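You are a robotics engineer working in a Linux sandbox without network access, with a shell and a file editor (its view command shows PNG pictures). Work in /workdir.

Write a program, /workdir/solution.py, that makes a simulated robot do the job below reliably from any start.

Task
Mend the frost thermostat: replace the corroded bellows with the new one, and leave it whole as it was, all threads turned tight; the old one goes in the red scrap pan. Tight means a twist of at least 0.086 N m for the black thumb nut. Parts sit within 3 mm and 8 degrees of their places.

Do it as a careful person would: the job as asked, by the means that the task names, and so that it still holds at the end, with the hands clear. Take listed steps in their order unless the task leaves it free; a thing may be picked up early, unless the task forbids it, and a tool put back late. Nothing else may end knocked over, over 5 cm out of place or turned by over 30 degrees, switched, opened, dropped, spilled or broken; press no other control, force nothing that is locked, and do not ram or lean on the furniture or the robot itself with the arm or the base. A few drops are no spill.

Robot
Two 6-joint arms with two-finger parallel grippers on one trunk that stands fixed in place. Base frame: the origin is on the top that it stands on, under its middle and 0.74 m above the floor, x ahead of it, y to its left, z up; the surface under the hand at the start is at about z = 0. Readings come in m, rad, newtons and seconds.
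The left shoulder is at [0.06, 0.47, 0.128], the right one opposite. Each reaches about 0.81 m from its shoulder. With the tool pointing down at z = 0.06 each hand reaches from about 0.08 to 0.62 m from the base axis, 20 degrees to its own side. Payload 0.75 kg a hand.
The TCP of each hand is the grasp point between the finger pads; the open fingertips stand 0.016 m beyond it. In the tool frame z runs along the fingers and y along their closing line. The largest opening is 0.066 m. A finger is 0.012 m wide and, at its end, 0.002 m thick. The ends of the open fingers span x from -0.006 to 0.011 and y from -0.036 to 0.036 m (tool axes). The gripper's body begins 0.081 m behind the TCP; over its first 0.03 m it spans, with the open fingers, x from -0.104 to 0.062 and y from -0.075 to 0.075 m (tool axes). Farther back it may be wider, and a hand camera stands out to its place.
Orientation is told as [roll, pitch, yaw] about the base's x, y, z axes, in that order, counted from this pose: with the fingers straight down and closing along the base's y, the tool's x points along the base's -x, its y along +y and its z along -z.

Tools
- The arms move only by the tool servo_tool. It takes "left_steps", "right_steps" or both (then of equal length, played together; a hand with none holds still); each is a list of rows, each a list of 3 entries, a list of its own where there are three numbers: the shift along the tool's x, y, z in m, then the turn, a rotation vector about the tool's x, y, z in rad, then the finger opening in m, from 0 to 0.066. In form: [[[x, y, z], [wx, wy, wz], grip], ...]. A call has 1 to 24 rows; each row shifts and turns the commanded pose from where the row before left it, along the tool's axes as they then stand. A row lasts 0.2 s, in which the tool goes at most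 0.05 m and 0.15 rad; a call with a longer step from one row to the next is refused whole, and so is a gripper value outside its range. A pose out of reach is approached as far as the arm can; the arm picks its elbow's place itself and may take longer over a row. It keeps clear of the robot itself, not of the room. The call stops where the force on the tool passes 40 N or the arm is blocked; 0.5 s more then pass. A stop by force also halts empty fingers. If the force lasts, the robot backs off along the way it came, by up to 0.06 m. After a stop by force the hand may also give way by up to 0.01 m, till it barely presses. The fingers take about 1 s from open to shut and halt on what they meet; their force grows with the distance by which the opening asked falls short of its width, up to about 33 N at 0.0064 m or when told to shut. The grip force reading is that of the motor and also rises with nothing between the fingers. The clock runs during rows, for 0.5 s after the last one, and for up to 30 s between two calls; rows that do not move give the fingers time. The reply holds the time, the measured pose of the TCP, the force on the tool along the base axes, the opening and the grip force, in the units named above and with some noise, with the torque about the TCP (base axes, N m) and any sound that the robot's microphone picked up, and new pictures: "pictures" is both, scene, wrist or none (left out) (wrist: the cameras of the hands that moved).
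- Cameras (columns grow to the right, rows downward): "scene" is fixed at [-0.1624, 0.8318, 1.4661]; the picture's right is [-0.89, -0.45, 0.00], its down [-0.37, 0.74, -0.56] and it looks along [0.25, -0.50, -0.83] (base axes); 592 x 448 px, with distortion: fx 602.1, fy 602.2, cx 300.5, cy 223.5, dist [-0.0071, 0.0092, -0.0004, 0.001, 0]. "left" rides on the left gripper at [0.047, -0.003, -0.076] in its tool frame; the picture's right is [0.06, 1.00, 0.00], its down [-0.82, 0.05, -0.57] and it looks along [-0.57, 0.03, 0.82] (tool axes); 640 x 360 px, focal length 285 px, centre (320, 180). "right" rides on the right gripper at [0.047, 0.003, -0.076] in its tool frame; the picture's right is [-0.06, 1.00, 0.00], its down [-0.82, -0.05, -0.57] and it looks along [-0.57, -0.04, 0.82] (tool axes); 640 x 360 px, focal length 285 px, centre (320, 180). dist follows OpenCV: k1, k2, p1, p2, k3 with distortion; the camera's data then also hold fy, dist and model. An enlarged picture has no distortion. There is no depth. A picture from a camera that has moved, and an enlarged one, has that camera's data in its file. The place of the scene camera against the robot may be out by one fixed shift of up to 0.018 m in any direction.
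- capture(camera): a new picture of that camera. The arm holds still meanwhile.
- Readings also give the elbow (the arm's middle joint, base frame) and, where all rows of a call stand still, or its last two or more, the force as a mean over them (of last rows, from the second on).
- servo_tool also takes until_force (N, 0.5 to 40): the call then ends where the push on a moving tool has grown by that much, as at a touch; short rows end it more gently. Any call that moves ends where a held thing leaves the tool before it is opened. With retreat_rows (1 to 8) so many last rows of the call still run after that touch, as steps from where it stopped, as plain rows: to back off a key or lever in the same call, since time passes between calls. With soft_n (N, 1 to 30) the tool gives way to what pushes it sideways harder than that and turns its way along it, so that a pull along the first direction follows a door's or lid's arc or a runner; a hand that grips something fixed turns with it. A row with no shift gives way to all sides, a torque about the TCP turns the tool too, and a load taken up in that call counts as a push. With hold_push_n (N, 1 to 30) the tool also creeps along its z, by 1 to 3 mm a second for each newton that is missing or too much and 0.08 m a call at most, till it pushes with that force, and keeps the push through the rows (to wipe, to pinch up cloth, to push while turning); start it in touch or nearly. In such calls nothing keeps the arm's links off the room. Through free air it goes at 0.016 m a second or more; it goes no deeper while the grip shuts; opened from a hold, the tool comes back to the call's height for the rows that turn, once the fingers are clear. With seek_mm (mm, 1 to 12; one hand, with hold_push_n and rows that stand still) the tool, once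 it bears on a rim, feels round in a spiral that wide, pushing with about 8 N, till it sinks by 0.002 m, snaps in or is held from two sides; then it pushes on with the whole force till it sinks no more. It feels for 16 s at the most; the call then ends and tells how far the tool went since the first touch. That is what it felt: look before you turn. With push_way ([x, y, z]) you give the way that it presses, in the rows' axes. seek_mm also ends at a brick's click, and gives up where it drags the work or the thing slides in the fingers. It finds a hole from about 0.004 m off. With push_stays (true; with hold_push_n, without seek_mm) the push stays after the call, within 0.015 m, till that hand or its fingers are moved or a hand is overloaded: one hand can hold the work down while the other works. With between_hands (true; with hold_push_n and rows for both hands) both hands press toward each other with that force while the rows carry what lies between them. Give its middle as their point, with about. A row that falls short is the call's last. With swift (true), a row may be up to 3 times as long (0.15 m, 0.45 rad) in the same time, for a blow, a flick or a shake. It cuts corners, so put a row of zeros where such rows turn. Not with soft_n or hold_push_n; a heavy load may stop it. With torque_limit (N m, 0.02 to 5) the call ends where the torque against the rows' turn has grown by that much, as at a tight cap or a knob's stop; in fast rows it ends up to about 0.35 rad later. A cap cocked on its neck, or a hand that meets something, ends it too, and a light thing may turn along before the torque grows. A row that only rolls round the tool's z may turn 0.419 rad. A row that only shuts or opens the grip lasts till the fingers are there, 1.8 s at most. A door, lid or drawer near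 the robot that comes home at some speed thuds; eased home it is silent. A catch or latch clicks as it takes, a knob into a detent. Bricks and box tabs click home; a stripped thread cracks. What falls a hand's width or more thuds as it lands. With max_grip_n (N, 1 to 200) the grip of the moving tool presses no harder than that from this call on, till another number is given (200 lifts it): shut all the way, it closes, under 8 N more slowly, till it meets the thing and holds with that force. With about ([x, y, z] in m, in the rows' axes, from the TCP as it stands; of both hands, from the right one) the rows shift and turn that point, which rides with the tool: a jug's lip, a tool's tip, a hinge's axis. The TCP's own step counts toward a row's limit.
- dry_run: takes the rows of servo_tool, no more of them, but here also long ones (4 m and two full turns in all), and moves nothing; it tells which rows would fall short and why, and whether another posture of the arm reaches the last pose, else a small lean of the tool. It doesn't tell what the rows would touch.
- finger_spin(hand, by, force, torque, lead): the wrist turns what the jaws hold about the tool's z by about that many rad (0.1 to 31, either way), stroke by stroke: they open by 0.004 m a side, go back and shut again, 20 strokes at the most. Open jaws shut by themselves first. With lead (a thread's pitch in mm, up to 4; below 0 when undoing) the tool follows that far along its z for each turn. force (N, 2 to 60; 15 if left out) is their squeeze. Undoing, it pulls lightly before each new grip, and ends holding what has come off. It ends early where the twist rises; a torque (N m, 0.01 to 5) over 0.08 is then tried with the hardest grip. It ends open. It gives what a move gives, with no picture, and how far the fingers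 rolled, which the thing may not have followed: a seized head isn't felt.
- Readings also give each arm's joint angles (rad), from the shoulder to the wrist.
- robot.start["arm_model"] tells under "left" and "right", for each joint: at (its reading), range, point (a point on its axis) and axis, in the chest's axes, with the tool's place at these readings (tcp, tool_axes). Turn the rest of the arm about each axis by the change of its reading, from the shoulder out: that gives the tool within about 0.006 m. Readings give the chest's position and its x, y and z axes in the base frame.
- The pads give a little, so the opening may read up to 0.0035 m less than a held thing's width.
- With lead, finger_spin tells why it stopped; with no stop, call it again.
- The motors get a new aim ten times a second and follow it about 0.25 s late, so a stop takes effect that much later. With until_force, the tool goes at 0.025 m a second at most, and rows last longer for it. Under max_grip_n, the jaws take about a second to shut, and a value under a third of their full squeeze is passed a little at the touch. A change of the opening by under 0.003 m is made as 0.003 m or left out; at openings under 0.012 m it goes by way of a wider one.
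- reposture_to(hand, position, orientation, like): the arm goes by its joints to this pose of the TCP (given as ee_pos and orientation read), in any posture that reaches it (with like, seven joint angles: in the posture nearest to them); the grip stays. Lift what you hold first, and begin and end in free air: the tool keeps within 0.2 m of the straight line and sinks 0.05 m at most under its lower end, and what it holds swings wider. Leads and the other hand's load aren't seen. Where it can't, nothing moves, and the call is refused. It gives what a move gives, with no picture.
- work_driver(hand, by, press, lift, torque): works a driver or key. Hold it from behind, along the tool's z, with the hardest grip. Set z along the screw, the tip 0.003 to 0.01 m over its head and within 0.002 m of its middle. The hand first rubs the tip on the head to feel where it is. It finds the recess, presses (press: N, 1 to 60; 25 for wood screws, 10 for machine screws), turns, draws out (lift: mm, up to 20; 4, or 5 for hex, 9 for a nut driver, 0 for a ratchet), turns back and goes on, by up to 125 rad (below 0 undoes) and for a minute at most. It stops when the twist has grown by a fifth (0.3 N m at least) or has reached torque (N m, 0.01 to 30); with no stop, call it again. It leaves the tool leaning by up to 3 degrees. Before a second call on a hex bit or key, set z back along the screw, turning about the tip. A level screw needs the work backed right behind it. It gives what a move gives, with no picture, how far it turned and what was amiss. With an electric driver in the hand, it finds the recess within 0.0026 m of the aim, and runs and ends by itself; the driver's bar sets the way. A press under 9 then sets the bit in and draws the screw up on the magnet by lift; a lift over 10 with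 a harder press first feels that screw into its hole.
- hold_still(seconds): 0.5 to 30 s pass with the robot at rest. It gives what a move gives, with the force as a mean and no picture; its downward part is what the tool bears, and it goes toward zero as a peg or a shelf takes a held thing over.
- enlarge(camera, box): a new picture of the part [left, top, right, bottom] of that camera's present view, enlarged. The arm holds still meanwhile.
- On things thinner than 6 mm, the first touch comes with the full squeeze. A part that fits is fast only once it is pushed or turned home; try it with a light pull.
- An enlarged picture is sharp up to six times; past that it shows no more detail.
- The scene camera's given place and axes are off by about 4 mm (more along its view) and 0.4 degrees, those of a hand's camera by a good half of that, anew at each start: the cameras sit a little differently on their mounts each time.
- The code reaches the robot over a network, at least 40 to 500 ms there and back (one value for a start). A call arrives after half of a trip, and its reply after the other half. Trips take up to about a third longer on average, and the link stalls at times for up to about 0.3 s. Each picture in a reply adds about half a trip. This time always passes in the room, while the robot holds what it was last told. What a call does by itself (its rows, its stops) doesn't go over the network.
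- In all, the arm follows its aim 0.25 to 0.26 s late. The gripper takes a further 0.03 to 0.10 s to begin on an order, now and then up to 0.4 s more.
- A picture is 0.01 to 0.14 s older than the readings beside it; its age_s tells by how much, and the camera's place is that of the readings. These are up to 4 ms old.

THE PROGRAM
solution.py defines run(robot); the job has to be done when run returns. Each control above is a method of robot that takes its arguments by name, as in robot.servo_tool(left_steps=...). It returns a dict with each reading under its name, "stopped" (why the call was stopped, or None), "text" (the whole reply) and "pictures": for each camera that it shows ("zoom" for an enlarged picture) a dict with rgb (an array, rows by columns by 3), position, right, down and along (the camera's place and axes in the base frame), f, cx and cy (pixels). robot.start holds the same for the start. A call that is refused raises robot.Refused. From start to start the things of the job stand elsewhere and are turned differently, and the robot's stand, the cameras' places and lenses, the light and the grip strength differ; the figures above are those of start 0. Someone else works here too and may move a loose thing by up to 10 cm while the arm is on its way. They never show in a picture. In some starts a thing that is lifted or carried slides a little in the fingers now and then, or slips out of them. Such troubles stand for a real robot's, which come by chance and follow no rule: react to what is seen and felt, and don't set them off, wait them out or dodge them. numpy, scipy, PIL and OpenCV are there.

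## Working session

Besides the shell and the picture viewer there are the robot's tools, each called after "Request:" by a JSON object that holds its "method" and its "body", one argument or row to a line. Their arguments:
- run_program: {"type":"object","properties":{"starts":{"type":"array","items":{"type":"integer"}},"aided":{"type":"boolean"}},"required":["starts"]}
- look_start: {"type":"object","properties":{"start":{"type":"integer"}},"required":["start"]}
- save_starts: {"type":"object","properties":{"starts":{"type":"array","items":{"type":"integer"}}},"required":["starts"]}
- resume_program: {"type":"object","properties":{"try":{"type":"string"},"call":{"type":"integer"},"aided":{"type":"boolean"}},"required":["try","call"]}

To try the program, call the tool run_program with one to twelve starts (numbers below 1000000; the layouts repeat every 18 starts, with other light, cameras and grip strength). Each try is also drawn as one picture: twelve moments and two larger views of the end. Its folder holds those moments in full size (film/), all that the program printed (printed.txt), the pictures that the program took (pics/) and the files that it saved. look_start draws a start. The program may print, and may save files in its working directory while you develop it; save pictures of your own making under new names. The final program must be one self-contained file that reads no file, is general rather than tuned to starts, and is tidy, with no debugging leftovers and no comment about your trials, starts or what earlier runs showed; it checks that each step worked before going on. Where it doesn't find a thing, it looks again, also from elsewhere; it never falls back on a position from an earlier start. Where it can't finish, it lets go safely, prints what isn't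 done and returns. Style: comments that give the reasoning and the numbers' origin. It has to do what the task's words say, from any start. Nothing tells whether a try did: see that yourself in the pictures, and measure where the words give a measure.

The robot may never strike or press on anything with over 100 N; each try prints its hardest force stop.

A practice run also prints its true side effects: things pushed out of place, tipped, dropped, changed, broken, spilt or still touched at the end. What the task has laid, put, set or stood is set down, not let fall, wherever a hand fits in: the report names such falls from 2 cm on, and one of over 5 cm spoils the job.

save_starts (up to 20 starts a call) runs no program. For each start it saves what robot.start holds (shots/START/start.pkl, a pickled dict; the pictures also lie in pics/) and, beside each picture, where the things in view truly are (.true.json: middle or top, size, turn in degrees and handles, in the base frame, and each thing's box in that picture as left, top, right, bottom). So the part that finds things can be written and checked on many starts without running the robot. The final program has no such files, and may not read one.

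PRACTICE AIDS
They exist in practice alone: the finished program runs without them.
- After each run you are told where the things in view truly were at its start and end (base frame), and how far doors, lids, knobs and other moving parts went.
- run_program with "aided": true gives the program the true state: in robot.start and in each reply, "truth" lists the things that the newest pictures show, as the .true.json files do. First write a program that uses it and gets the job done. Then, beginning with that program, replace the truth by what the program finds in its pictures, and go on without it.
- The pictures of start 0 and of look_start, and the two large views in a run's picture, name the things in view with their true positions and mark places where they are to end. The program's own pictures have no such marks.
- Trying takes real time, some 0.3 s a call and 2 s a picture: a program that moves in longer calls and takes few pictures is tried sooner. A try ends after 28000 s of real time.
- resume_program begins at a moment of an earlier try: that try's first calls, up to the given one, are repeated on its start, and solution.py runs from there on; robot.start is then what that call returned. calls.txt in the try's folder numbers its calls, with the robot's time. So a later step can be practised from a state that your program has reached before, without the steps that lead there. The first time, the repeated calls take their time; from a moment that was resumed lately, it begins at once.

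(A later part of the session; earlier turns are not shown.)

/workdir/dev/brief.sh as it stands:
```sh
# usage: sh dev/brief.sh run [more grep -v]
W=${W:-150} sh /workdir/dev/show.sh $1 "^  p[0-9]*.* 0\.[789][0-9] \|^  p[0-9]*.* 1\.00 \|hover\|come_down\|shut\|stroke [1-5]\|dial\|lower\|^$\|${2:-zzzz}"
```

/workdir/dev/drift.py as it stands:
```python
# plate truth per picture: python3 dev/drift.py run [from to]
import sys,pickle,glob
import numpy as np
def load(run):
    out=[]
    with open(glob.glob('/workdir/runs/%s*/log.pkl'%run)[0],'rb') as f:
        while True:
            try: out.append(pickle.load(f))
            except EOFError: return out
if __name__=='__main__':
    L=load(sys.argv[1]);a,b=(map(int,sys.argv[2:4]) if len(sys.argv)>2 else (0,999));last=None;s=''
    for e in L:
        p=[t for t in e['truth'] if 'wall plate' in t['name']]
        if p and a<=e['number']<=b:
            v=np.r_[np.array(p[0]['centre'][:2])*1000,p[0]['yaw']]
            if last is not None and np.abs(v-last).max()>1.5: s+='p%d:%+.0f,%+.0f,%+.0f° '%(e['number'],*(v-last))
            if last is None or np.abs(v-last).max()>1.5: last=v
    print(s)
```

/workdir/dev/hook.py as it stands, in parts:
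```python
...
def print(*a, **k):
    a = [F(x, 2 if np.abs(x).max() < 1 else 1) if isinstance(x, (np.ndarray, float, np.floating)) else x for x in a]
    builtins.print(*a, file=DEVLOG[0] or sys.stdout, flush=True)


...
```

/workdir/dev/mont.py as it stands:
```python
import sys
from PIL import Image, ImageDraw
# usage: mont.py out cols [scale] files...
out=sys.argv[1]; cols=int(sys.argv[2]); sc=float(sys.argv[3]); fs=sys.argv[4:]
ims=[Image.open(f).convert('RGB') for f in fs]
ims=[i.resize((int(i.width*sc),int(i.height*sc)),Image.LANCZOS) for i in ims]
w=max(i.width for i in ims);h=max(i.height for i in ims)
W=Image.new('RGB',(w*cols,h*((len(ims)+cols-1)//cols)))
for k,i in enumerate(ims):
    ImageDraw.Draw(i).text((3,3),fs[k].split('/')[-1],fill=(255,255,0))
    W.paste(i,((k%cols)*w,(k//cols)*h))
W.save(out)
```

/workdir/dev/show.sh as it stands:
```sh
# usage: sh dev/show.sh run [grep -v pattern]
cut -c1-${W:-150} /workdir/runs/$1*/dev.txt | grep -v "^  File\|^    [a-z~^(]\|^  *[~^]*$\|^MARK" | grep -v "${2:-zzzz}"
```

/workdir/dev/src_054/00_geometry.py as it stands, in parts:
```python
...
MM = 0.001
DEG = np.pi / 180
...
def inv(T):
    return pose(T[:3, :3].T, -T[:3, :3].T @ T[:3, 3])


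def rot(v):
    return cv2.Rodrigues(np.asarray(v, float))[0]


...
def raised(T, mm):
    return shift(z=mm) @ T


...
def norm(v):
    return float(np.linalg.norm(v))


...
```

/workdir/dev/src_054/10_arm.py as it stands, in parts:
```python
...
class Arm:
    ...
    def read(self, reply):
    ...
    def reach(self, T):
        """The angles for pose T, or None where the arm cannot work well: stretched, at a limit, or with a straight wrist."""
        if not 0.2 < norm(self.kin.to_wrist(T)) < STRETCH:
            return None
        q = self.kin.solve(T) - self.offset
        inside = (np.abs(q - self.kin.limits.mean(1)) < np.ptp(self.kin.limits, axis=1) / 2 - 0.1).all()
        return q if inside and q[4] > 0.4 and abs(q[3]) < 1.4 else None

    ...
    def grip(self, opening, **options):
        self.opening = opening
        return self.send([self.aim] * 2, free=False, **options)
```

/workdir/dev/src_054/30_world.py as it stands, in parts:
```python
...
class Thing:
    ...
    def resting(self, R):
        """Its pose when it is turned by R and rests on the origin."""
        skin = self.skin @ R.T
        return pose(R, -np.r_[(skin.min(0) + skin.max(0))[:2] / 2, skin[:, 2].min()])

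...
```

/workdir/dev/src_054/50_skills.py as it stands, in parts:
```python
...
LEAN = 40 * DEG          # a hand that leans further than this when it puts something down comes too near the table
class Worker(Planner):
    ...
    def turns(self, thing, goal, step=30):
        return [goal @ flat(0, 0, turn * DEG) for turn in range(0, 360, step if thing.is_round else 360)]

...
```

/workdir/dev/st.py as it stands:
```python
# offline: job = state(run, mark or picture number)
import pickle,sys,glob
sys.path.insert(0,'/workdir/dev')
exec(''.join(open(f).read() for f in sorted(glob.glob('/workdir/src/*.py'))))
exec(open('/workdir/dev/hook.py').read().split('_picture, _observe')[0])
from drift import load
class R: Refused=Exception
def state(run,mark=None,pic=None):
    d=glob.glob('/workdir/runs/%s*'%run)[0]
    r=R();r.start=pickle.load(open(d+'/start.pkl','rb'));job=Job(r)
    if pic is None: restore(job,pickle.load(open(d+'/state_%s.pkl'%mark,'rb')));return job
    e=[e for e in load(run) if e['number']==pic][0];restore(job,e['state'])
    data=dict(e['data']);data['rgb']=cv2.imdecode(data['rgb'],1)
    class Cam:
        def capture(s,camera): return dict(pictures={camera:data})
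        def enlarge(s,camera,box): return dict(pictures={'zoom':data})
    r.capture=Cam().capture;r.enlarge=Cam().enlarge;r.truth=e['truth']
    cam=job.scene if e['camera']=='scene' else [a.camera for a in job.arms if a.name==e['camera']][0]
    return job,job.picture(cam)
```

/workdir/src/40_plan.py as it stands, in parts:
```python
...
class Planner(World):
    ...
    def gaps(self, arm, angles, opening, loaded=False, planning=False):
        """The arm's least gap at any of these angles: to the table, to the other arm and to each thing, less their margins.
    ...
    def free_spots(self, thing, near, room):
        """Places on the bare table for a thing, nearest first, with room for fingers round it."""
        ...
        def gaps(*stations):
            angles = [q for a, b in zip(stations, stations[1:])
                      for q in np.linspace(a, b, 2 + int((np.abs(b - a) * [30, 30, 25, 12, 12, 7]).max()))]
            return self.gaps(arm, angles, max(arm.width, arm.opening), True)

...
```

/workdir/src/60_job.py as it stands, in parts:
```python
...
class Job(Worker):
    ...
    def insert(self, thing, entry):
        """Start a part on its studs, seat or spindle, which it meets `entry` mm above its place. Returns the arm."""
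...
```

```bash
cd /workdir && W=200 sh dev/brief.sh 054_start104 | cut -c1-220 | head -90; cat dev/drop.py
```

```text
STEP 0 find the things real 0
  p1 c7 s pan 0.56 n=96 d=-1.9,-15.8,-7.6 2.2 e 14,4,-0 -94
  p5 c11 r leafle 0.64 n=97 d=2.2,-1.0,0.3 0.2 e -23,-2,0 -1
STEP 1 see them from close by real 41
  p12 c30 l tray FAIL 0.52 n=251 d=0.6,0.9,-0.0 0.0 e 7,0,0 -1
STEP 2 take off the knob real 107
   pull 6 2.3,5.5,-11.9 1.4,-2.6,15.5 -0.16 0.03 0.06
   [53] servo_tool None | heard: pop
   pull 10 -1.9,-5.1,-10.7 3.0,-3.4,20.8 5.5 0.03 0.06
STEP 3 take off the cover real 282
   [82] servo_tool None | heard: pop
   pull 6 -4.2,7.0,-11.1 2.3,2.6,15.1 3.8 0.06 0.00
STEP 4 undo one nut real 451
   stroke 0.12 -2.4,3.4,18.2 -0.20,-0.23,-0.07 0.2,-0.2,19.4 0.0138 strayed -0.3,2.1 0.44
   stroke 0.91 5.0,-6.0,15.4 0.36,0.14,-0.05 -0.1,0.2,19.7 0.0138 strayed 0.3,2.7 -0.12
   stroke 6.41 1.6,0.1,14.6 0.16,0.14,-0.01 0.0,0.3,20.2 0.0138 strayed -0.30,0.65 0.03
   lift 0.48 0.86 10.2
STEP 5 undo the other nut real 898
   stroke 0.12 2.2,-3.8,20.8 0.12,0.04,-0.06 -0.4,-0.2,19.6 0.0139 strayed -2.0,1.4 -0.07
   stroke 6.51 1.9,-2.9,12.4 0.02,-0.11,-0.05 0.2,-0.2,20.5 0.0138 strayed -1.3,2.4 -0.33
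   lift 0.53 0.86 12.5
   DROP thumb nut at 269.7,33.3,68.7 on plate 45.6,-0.6,68.6
   truth [('plate', [286, 76, 25], -112.0, 0), ('bellows', [76, 241, 15], -69.0, 0), ('bridge', [283, 70, 51], -112.0, 0), ('nut', [269, 34, 51], 73.0, 0), ('cover', [196, 88, 24], -112.0, 0), ('knob'
   TROUBLE something has slipped from the left hand
  p70 c328 l thermo FAIL 0.57 n=237 d=-0.0,-0.0,-0.0 0.0 e 3,0,-0 -0
   stroke 6.44 0.0,1.5,9.2 -0.32,-0.16,-0.03 -0.1,0.3,20.2 0.0138 strayed -2.4,2.7 -0.34
   lift 0.51 0.89 11.5
STEP 6 take off the bridge real 1478
   [353] servo_tool stopped in row 10 (left hand): the held thing left the tool; the commanded pose is now the measured one | stopped in row 10 (left hand): the held thing left the tool; the commanded
   TROUBLE something has slipped from the left hand
STEP 7 put the old bellows in the pan real 1529
  p80 c371 r bellow 0.66 n=80 d=-0.7,-0.4,-0.5 0.3 e -2,-1,0 -0
STEP 8 seat the new bellows real 1592
   DROP new bellows at 118.8,195.6,75.2 on plate -42.1,-202.3,75.0
   truth [('bellows', [108, 217, 15], -71.0, 0), ('bridge', [272, 226, 18], -160.0, 0), ('nut', [342, 162, 5], -145.0, 0), ('cover', [196, 88, 24], -112.0, 0), ('knob', [359, 24, 10], -111.0, 0), ('be
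   TROUBLE something has slipped from the left hand
   insert 3.4,-1.0,6.5 0.06,-0.53,-0.08 F 1.1,-2.8,14.0
   insert -0.3,0.9,1.2 0.52,-0.09,-0.10 F 1.4,-1.2,6.7
   seated 1.1 3.6,-3.9,14.1
   placed 0.98 -0.3,0.4,1.6 0.5,0.5,60.5
STEP 9 put the bridge back real 1725
   DROP bridge at 284.4,65.1,54.2 on plate 7.8,0.8,54.0
   truth [('plate', [285, 73, 25], -113.0, 0), ('bellows', [282, 65, 22], -124.0, 0), ('bridge', [282, 66, 51], 67.0, 0), ('nut', [237, -13, 5], 29.0, 0), ('cover', [196, 88, 24], -112.0, 0), ('knob',
   TROUBLE something has slipped from the left hand
STEP 10 screw on one nut real 1779
   DROP thumb nut at 345.5,161.1,67.8 on plate -104.7,18.0,68.1
   truth [('plate', [285, 73, 25], -113.0, 0), ('bellows', [282, 65, 22], -124.0, 0), ('bridge', [282, 66, 51], 67.0, 0), ('nut', [332, 163, 7], -103.0, 90), ('nut', [237, -13, 5], 29.0, 0), ('cover',
   TROUBLE something has slipped from the left hand
  p105 c468 l nut 0.63 n=17 d=0.2,1.5,-1.3 0.3 e 8,-3,11 95
   TROUBLE there is no room to put down the thumb nut
   TROUBLE there is no room to put down the thumb nut
   TROUBLE there is no room to put down the thumb nut
   TROUBLE there is no room to put down the thumb nut
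   TROUBLE there is no room to put down the thumb nut
   TROUBLE there is no room to put down the thumb nut
   TROUBLE there is no room to put down the thumb nut
Traceback (most recent call last):
<run_path>.Trouble: there is no room to put down the thumb nut
END calls 569 pictures 149 real 2526


# ---- emulated slip-outs
import os, random
DROP_STARTS = globals().get("DROP_STARTS", ())
_start = int(os.getcwd().split("start")[-1]) if "start" in os.getcwd() else -1
_dropped, _job, _rng = set(), [None], random.Random(_start)
_send, _travel, _attempt = Arm.send, Worker.travel, Worker.attempt


def attempt_(self, step):
    _job[0] = self; self.step_no = getattr(self, "step_no", FIRST - 1) + 1
    return _attempt(self, step)


def travel_(self, arm, angles, opening=None):
    arm.may_drop = self.load(arm) is not None and _start in DROP_STARTS and self.step_no not in _dropped and self.step_no in DROP_STARTS[_start]
    try: return _travel(self, arm, angles, opening)
    finally: arm.may_drop = False


def send_(self, aims, free=True, **options):
    if getattr(self, "may_drop", False) and len(aims) > 4:
        job = _job[0]; _dropped.add(job.step_no); self.may_drop = False
        _send(self, aims[:_rng.randint(1, len(aims) - 2)], free, **options)
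        print("   DROP", job.load(self).name, "at", job.load(self).T[:3, 3] / MM, "on plate", (inv(job.plate.T) @ job.load(self).T)[:3, 3] / MM)
        z = [[0, 0, 0], [0, 0, 0]]
        self.robot.servo_tool(**{self.name + "_steps": [z + [min(self.width + 0.008, 0.066)], z + [min(self.width + 0.008, 0.066)], z + [0.0]]})
        job.robot.capture(camera="scene"); tl(job)
        raise Trouble("something has slipped from the %s hand" % self.name)
    return _send(self, aims, free, **options)


Arm.send, Worker.travel, Worker.attempt = send_, travel_, attempt_


def extra(job):
    job.robot.capture(camera="scene"); tl(job); print("cpu", time.process_time())
```

```bash
cd /workdir && grep -n "bridge" runs/054_start104/dev.txt | cut -c1-120 | head -20; ls runs/054_start104/pics | head -5; ls runs/054_start104/pics | wc -l
```

```text
57:   shut bridge 0.0045
153:   truth [('plate', [286, 76, 25], -112.0, 0), ('bellows', [76, 241, 15], -69.0, 0), ('bridge', [283, 70, 51], -112.
176:STEP 6 take off the bridge real 1478
179:   shut bridge 0.0230
182:  p76 c357 l bridge 0.86 n=156 d=0.1,0.2,-0.2 0.6 e 3,-1,-0 179
183:  p77 c358 l bridge 0.87 n=346 d=-0.1,0.3,-0.7 0.3 e 3,-2,-0 179
203:   truth [('bellows', [108, 217, 15], -71.0, 0), ('bridge', [272, 226, 18], -160.0, 0), ('nut', [342, 162, 5], -145.
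232:STEP 9 put the bridge back real 1725
234:  p94 c427 l bridge 0.94 n=227 d=1.3,0.9,-0.1 0.3 e 3,-1,-0 179
236:   shut bridge 0.0230
237:  p95 c433 l bridge 0.85 n=188 d=-0.1,0.2,-0.3 0.3 e 3,-0,-1 179
239:   DROP bridge at 284.4,65.1,54.2 on plate 7.8,0.8,54.0
240:   truth [('plate', [285, 73, 25], -113.0, 0), ('bellows', [282, 65, 22], -124.0, 0), ('bridge', [282, 66, 51], 67.0
242:  p96 c441 l bridge 0.92 n=251 d=-0.4,1.5,0.7 0.7 e 2,-1,-0 179
243:  p97 c442 l bridge 0.85 n=636 d=-0.1,-0.3,-1.0 0.1 e 2,-0,-1 179
253:   truth [('plate', [285, 73, 25], -113.0, 0), ('bellows', [282, 65, 22], -124.0, 0), ('bridge', [282, 66, 51], 67.0
000_left.json
000_left.png
000_right.json
000_right.png
000_scene.json
312
```

```bash
cd /workdir && ls runs/054_start104/pics | grep -i "07[4-7]\|09[4-7]" | tr '\n' ' '; cd runs/054_start104; python3 /workdir/dev/mont.py /tmp/m.png 2 1 pics/077_zoom.png pics/097_zoom.png pics/074_left.png pics/094_left.png
```

```text
075_right.json 075_right.png 095_right.json 095_right.png Traceback (most recent call last):
  File "/workdir/dev/mont.py", line 5, in <module>
    ims=[Image.open(f).convert('RGB') for f in fs]
         ~~~~~~~~~~^^^
    fp = builtins.open(filename, "rb")
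FileNotFoundError: [Errno 2] No such file or directory: 'pics/077_zoom.png'
```

View /tmp/m.png

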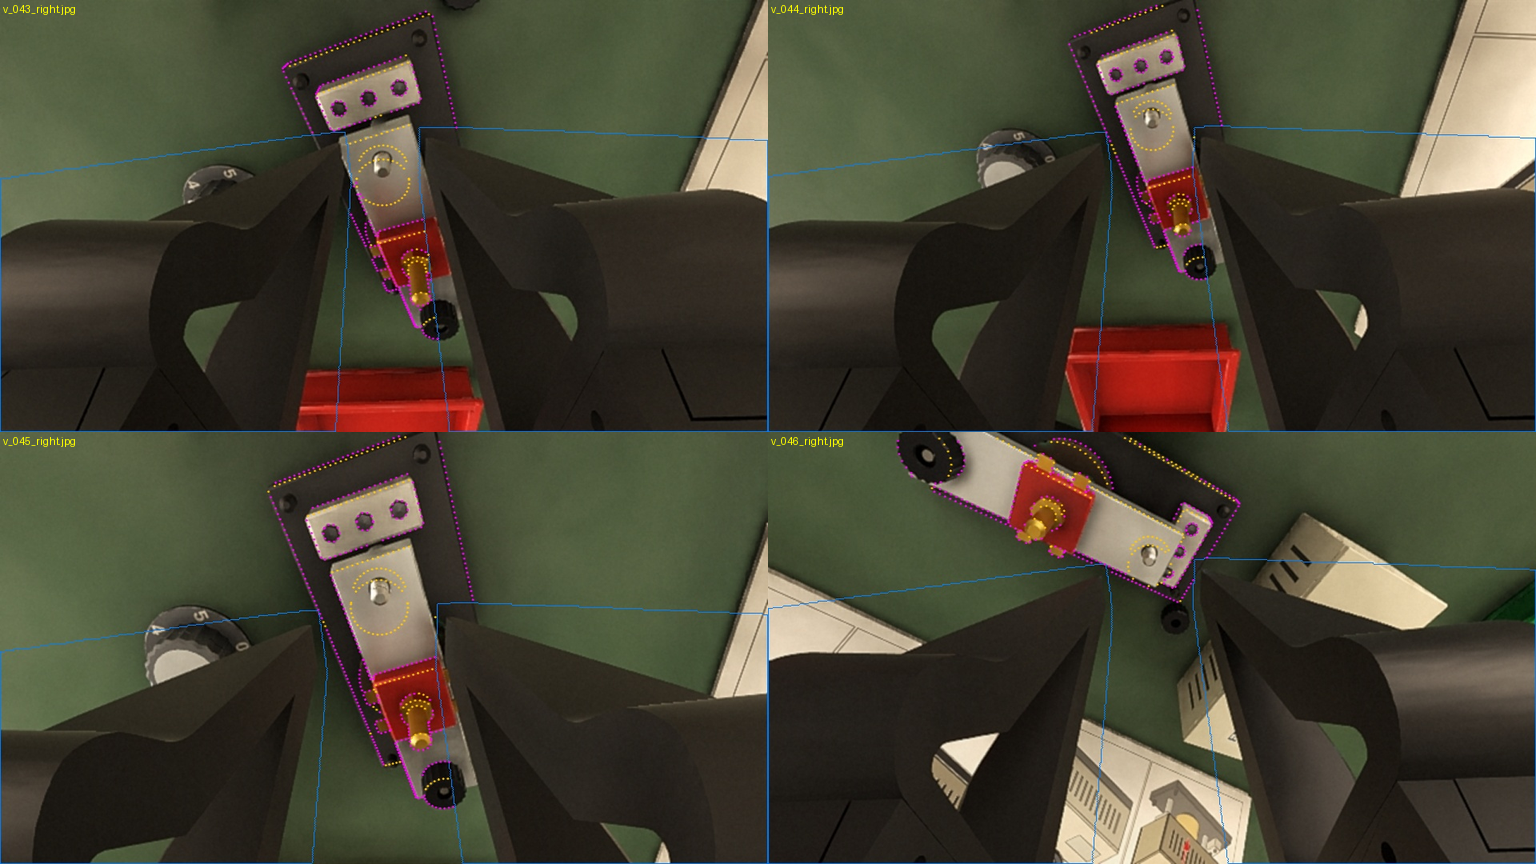

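```bash
cd /workdir/runs/054_start104; python3 - <<'E'
import sys;sys.path.insert(0,'/workdir/dev')
from drift import load
import cv2,numpy as np
L={e['number']:e for e in load('054_start104')}
ims=[cv2.imdecode(L[n]['data']['rgb'],1)[...,::-1] for n in (77,97,94,96)]
ims=[cv2.resize(i,(768,432),interpolation=cv2.INTER_CUBIC) for i in ims]
cv2.imwrite('/tmp/m.png',np.vstack([np.hstack(ims[:2]),np.hstack(ims[2:])]))
E
```

```text
(no output)
```

View /tmp/m.png

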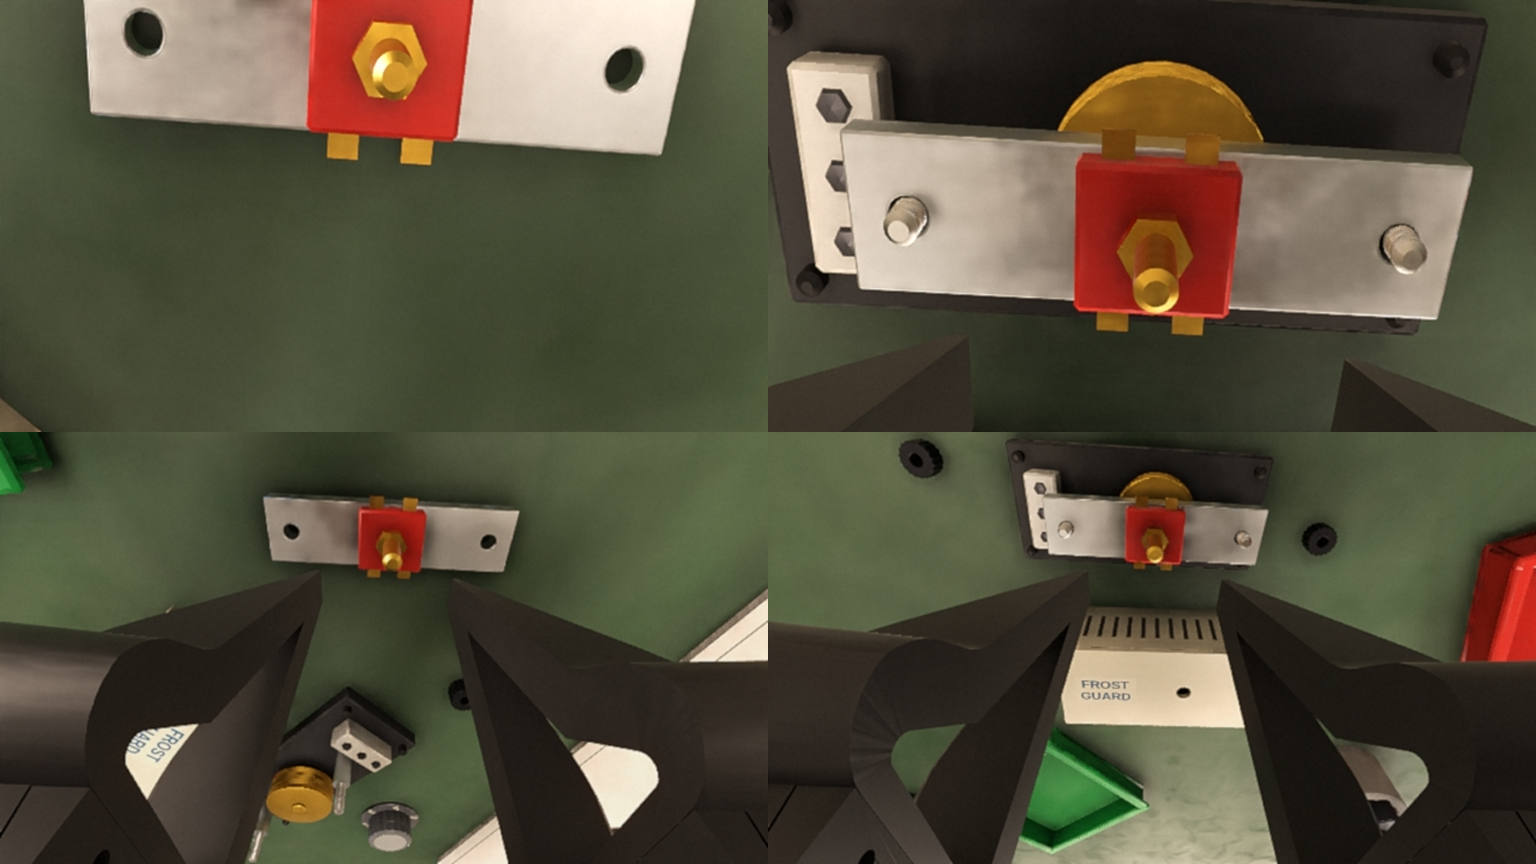

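```bash
cd /workdir && grep -n "STEP 10" -A32 runs/054_start104/dev.txt | cut -c1-150; cat > /tmp/a.py <<'E'
exec(open('/workdir/dev/st.py').read())
job,pic=state('054_start104',pic=112)
nut=[n for n in job.nuts if n.parent in job.arms][0];arm=nut.parent
G=inv(nut.local);print(G[:3,3]/MM,G[:3,2],G[:3,1],arm.T[:3,2])
pointing=-G[:3,2];axis,tilt=np.cross(pointing,[0,0,1]),np.arccos(pointing[2]);print(tilt/DEG)
rest=nut.resting(rot(axis/norm(axis)*(tilt-LEAN)));print(rest)
n=0
for spot in job.free_spots(nut,nut.T[:2,3],0.03):
    for T in job.turns(nut,spot,90):
        H=T@rest@G;q=arm.reach(H)
        print(H[:3,3]/MM,H[:3,2],None if q is None else job.gaps(arm,[q],nut.grip.opening,planning=True)[:2]/MM, arm.reach(raised(H,30)) is not None)
    n+=1
    if n>1:break
E
OMP_NUM_THREADS=1 python3 /tmp/a.py
```

```text
245:STEP 10 screw on one nut real 1779
246-  p98 c445 l thermo 0.87 n=146 d=-0.2,0.5,-0.3 0.2 e 2,-0,0 -1
247-  p98 c445 l nut 0.95 n=36 d=-0.3,1.0,-0.1 0.0 e 3,-2,-1 67
248-   hover 0.9,-0.9,-1.3 0.31,0.04,0.36 0.20,-0.32,-0.18,0.13,-0.03,0.29
249-   shut thumb nut 0.0138
250-  p99 c452 l nut 0.87 n=23 d=0.2,0.1,-0.1 0.2 e 3,-2,-1 67
251-  p99 c452 l thermo 0.83 n=127 d=0.1,-0.2,-0.3 0.1 e 1,-1,0 -1
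252-   DROP thumb nut at 345.5,161.1,67.8 on plate -104.7,18.0,68.1
253-   truth [('plate', [285, 73, 25], -113.0, 0), ('bellows', [282, 65, 22], -124.0, 0), ('bridge', [282, 66, 51], 67.0, 0), ('nut', [332, 163, 7], -
254-   TROUBLE something has slipped from the left hand
255-  p105 c468 l nut 0.63 n=17 d=0.2,1.5,-1.3 0.3 e 8,-3,11 95
256-  p106 c469 l nut 0.89 n=80 d=-0.6,0.3,0.0 5.4 e 7,-3,11 92
257-  p107 c472 l nut 0.83 n=34 d=0.2,-0.9,1.6 0.2 e 6,-2,11 95
258-   hover -1.9,0.9,1.8 -0.56,0.09,0.03 0.02,-0.43,-0.10,-0.00,0.05,0.33
259-   shut thumb nut 0.0139
260-   TROUBLE there is no room to put down the thumb nut
261-  p108 c482 r thermo 0.94 n=345 d=0.9,0.7,0.7 0.1 e 1,-1,0 -1
262-  p109 c484 r bellow 0.88 n=46 d=-0.4,2.4,-0.2 0.2 e -2,1,-1 -1
263-  p110 c486 r cover 0.94 n=226 d=1.5,-1.1,0.2 0.2 e 1,-1,1 -1
264-  p111 c488 r knob 0.98 n=105 d=-0.0,-0.1,0.2 0.0 e 1,-2,0 -1
265-  p112 c490 r nut 0.93 n=20 d=0.6,-0.3,-0.2 0.1 e 1,-1,-1 -114
266-  p113 c492 r tray 0.73 n=353 d=-0.4,-4.7,0.8 0.4 e 4,-2,0 -2
267-  p114 c494 r pan 0.97 n=200 d=2.5,5.0,0.1 0.2 e 3,1,0 179
268-   TROUBLE there is no room to put down the thumb nut
269-  p115 c497 r thermo 0.91 n=324 d=1.3,1.0,-0.3 0.2 e 1,-1,0 -1
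270-  p116 c499 r bellow 0.96 n=46 d=0.1,0.9,-0.9 0.1 e -1,1,-1 -1
271-  p117 c501 r cover 0.94 n=215 d=-0.1,-0.3,0.3 0.1 e 1,-1,1 -1
272-  p118 c503 r knob 0.98 n=107 d=0.1,0.3,0.1 0.0 e 1,-2,0 -1
273-  p119 c505 r nut 0.93 n=19 d=-0.3,-0.0,-0.0 0.0 e 1,-1,-1 -114
274-  p120 c507 r tray 0.73 n=376 d=0.4,-1.5,0.8 0.1 e 3,-3,0 -2
275-  p121 c509 r pan 0.96 n=236 d=0.5,-0.0,0.1 0.1 e 3,2,0 179
276-   TROUBLE there is no room to put down the thumb nut
277-  p122 c512 r thermo 0.93 n=338 d=0.8,0.4,-0.6 0.2 e 1,-1,0 -1
-9.6,0.0,15.0 0.79,-0.00,-0.61 0.00,1.00,0.00 0.61,-0.15,-0.78
52.1
1.0,0.0,0.2,-0.0,0.0,1.0,-0.0,0.0,-0.2,0.0,1.0,0.0,0.0,0.0,0.0,1.0
335.5,162.6,18.0 0.38,-0.52,-0.77 None False
333.9,152.4,18.0 0.52,0.38,-0.77 -0.3,373.9 True
344.1,150.8,18.0 -0.38,0.52,-0.77 None False
345.7,161.0,18.0 -0.52,-0.38,-0.77 -0.3,490.2 True
335.5,177.6,18.0 0.38,-0.52,-0.77 None False
333.9,167.4,18.0 0.52,0.38,-0.77 -0.3,387.9 True
344.1,165.8,18.0 -0.38,0.52,-0.77 None False
345.7,176.0,18.0 -0.52,-0.38,-0.77 -0.3,502.4 True
```

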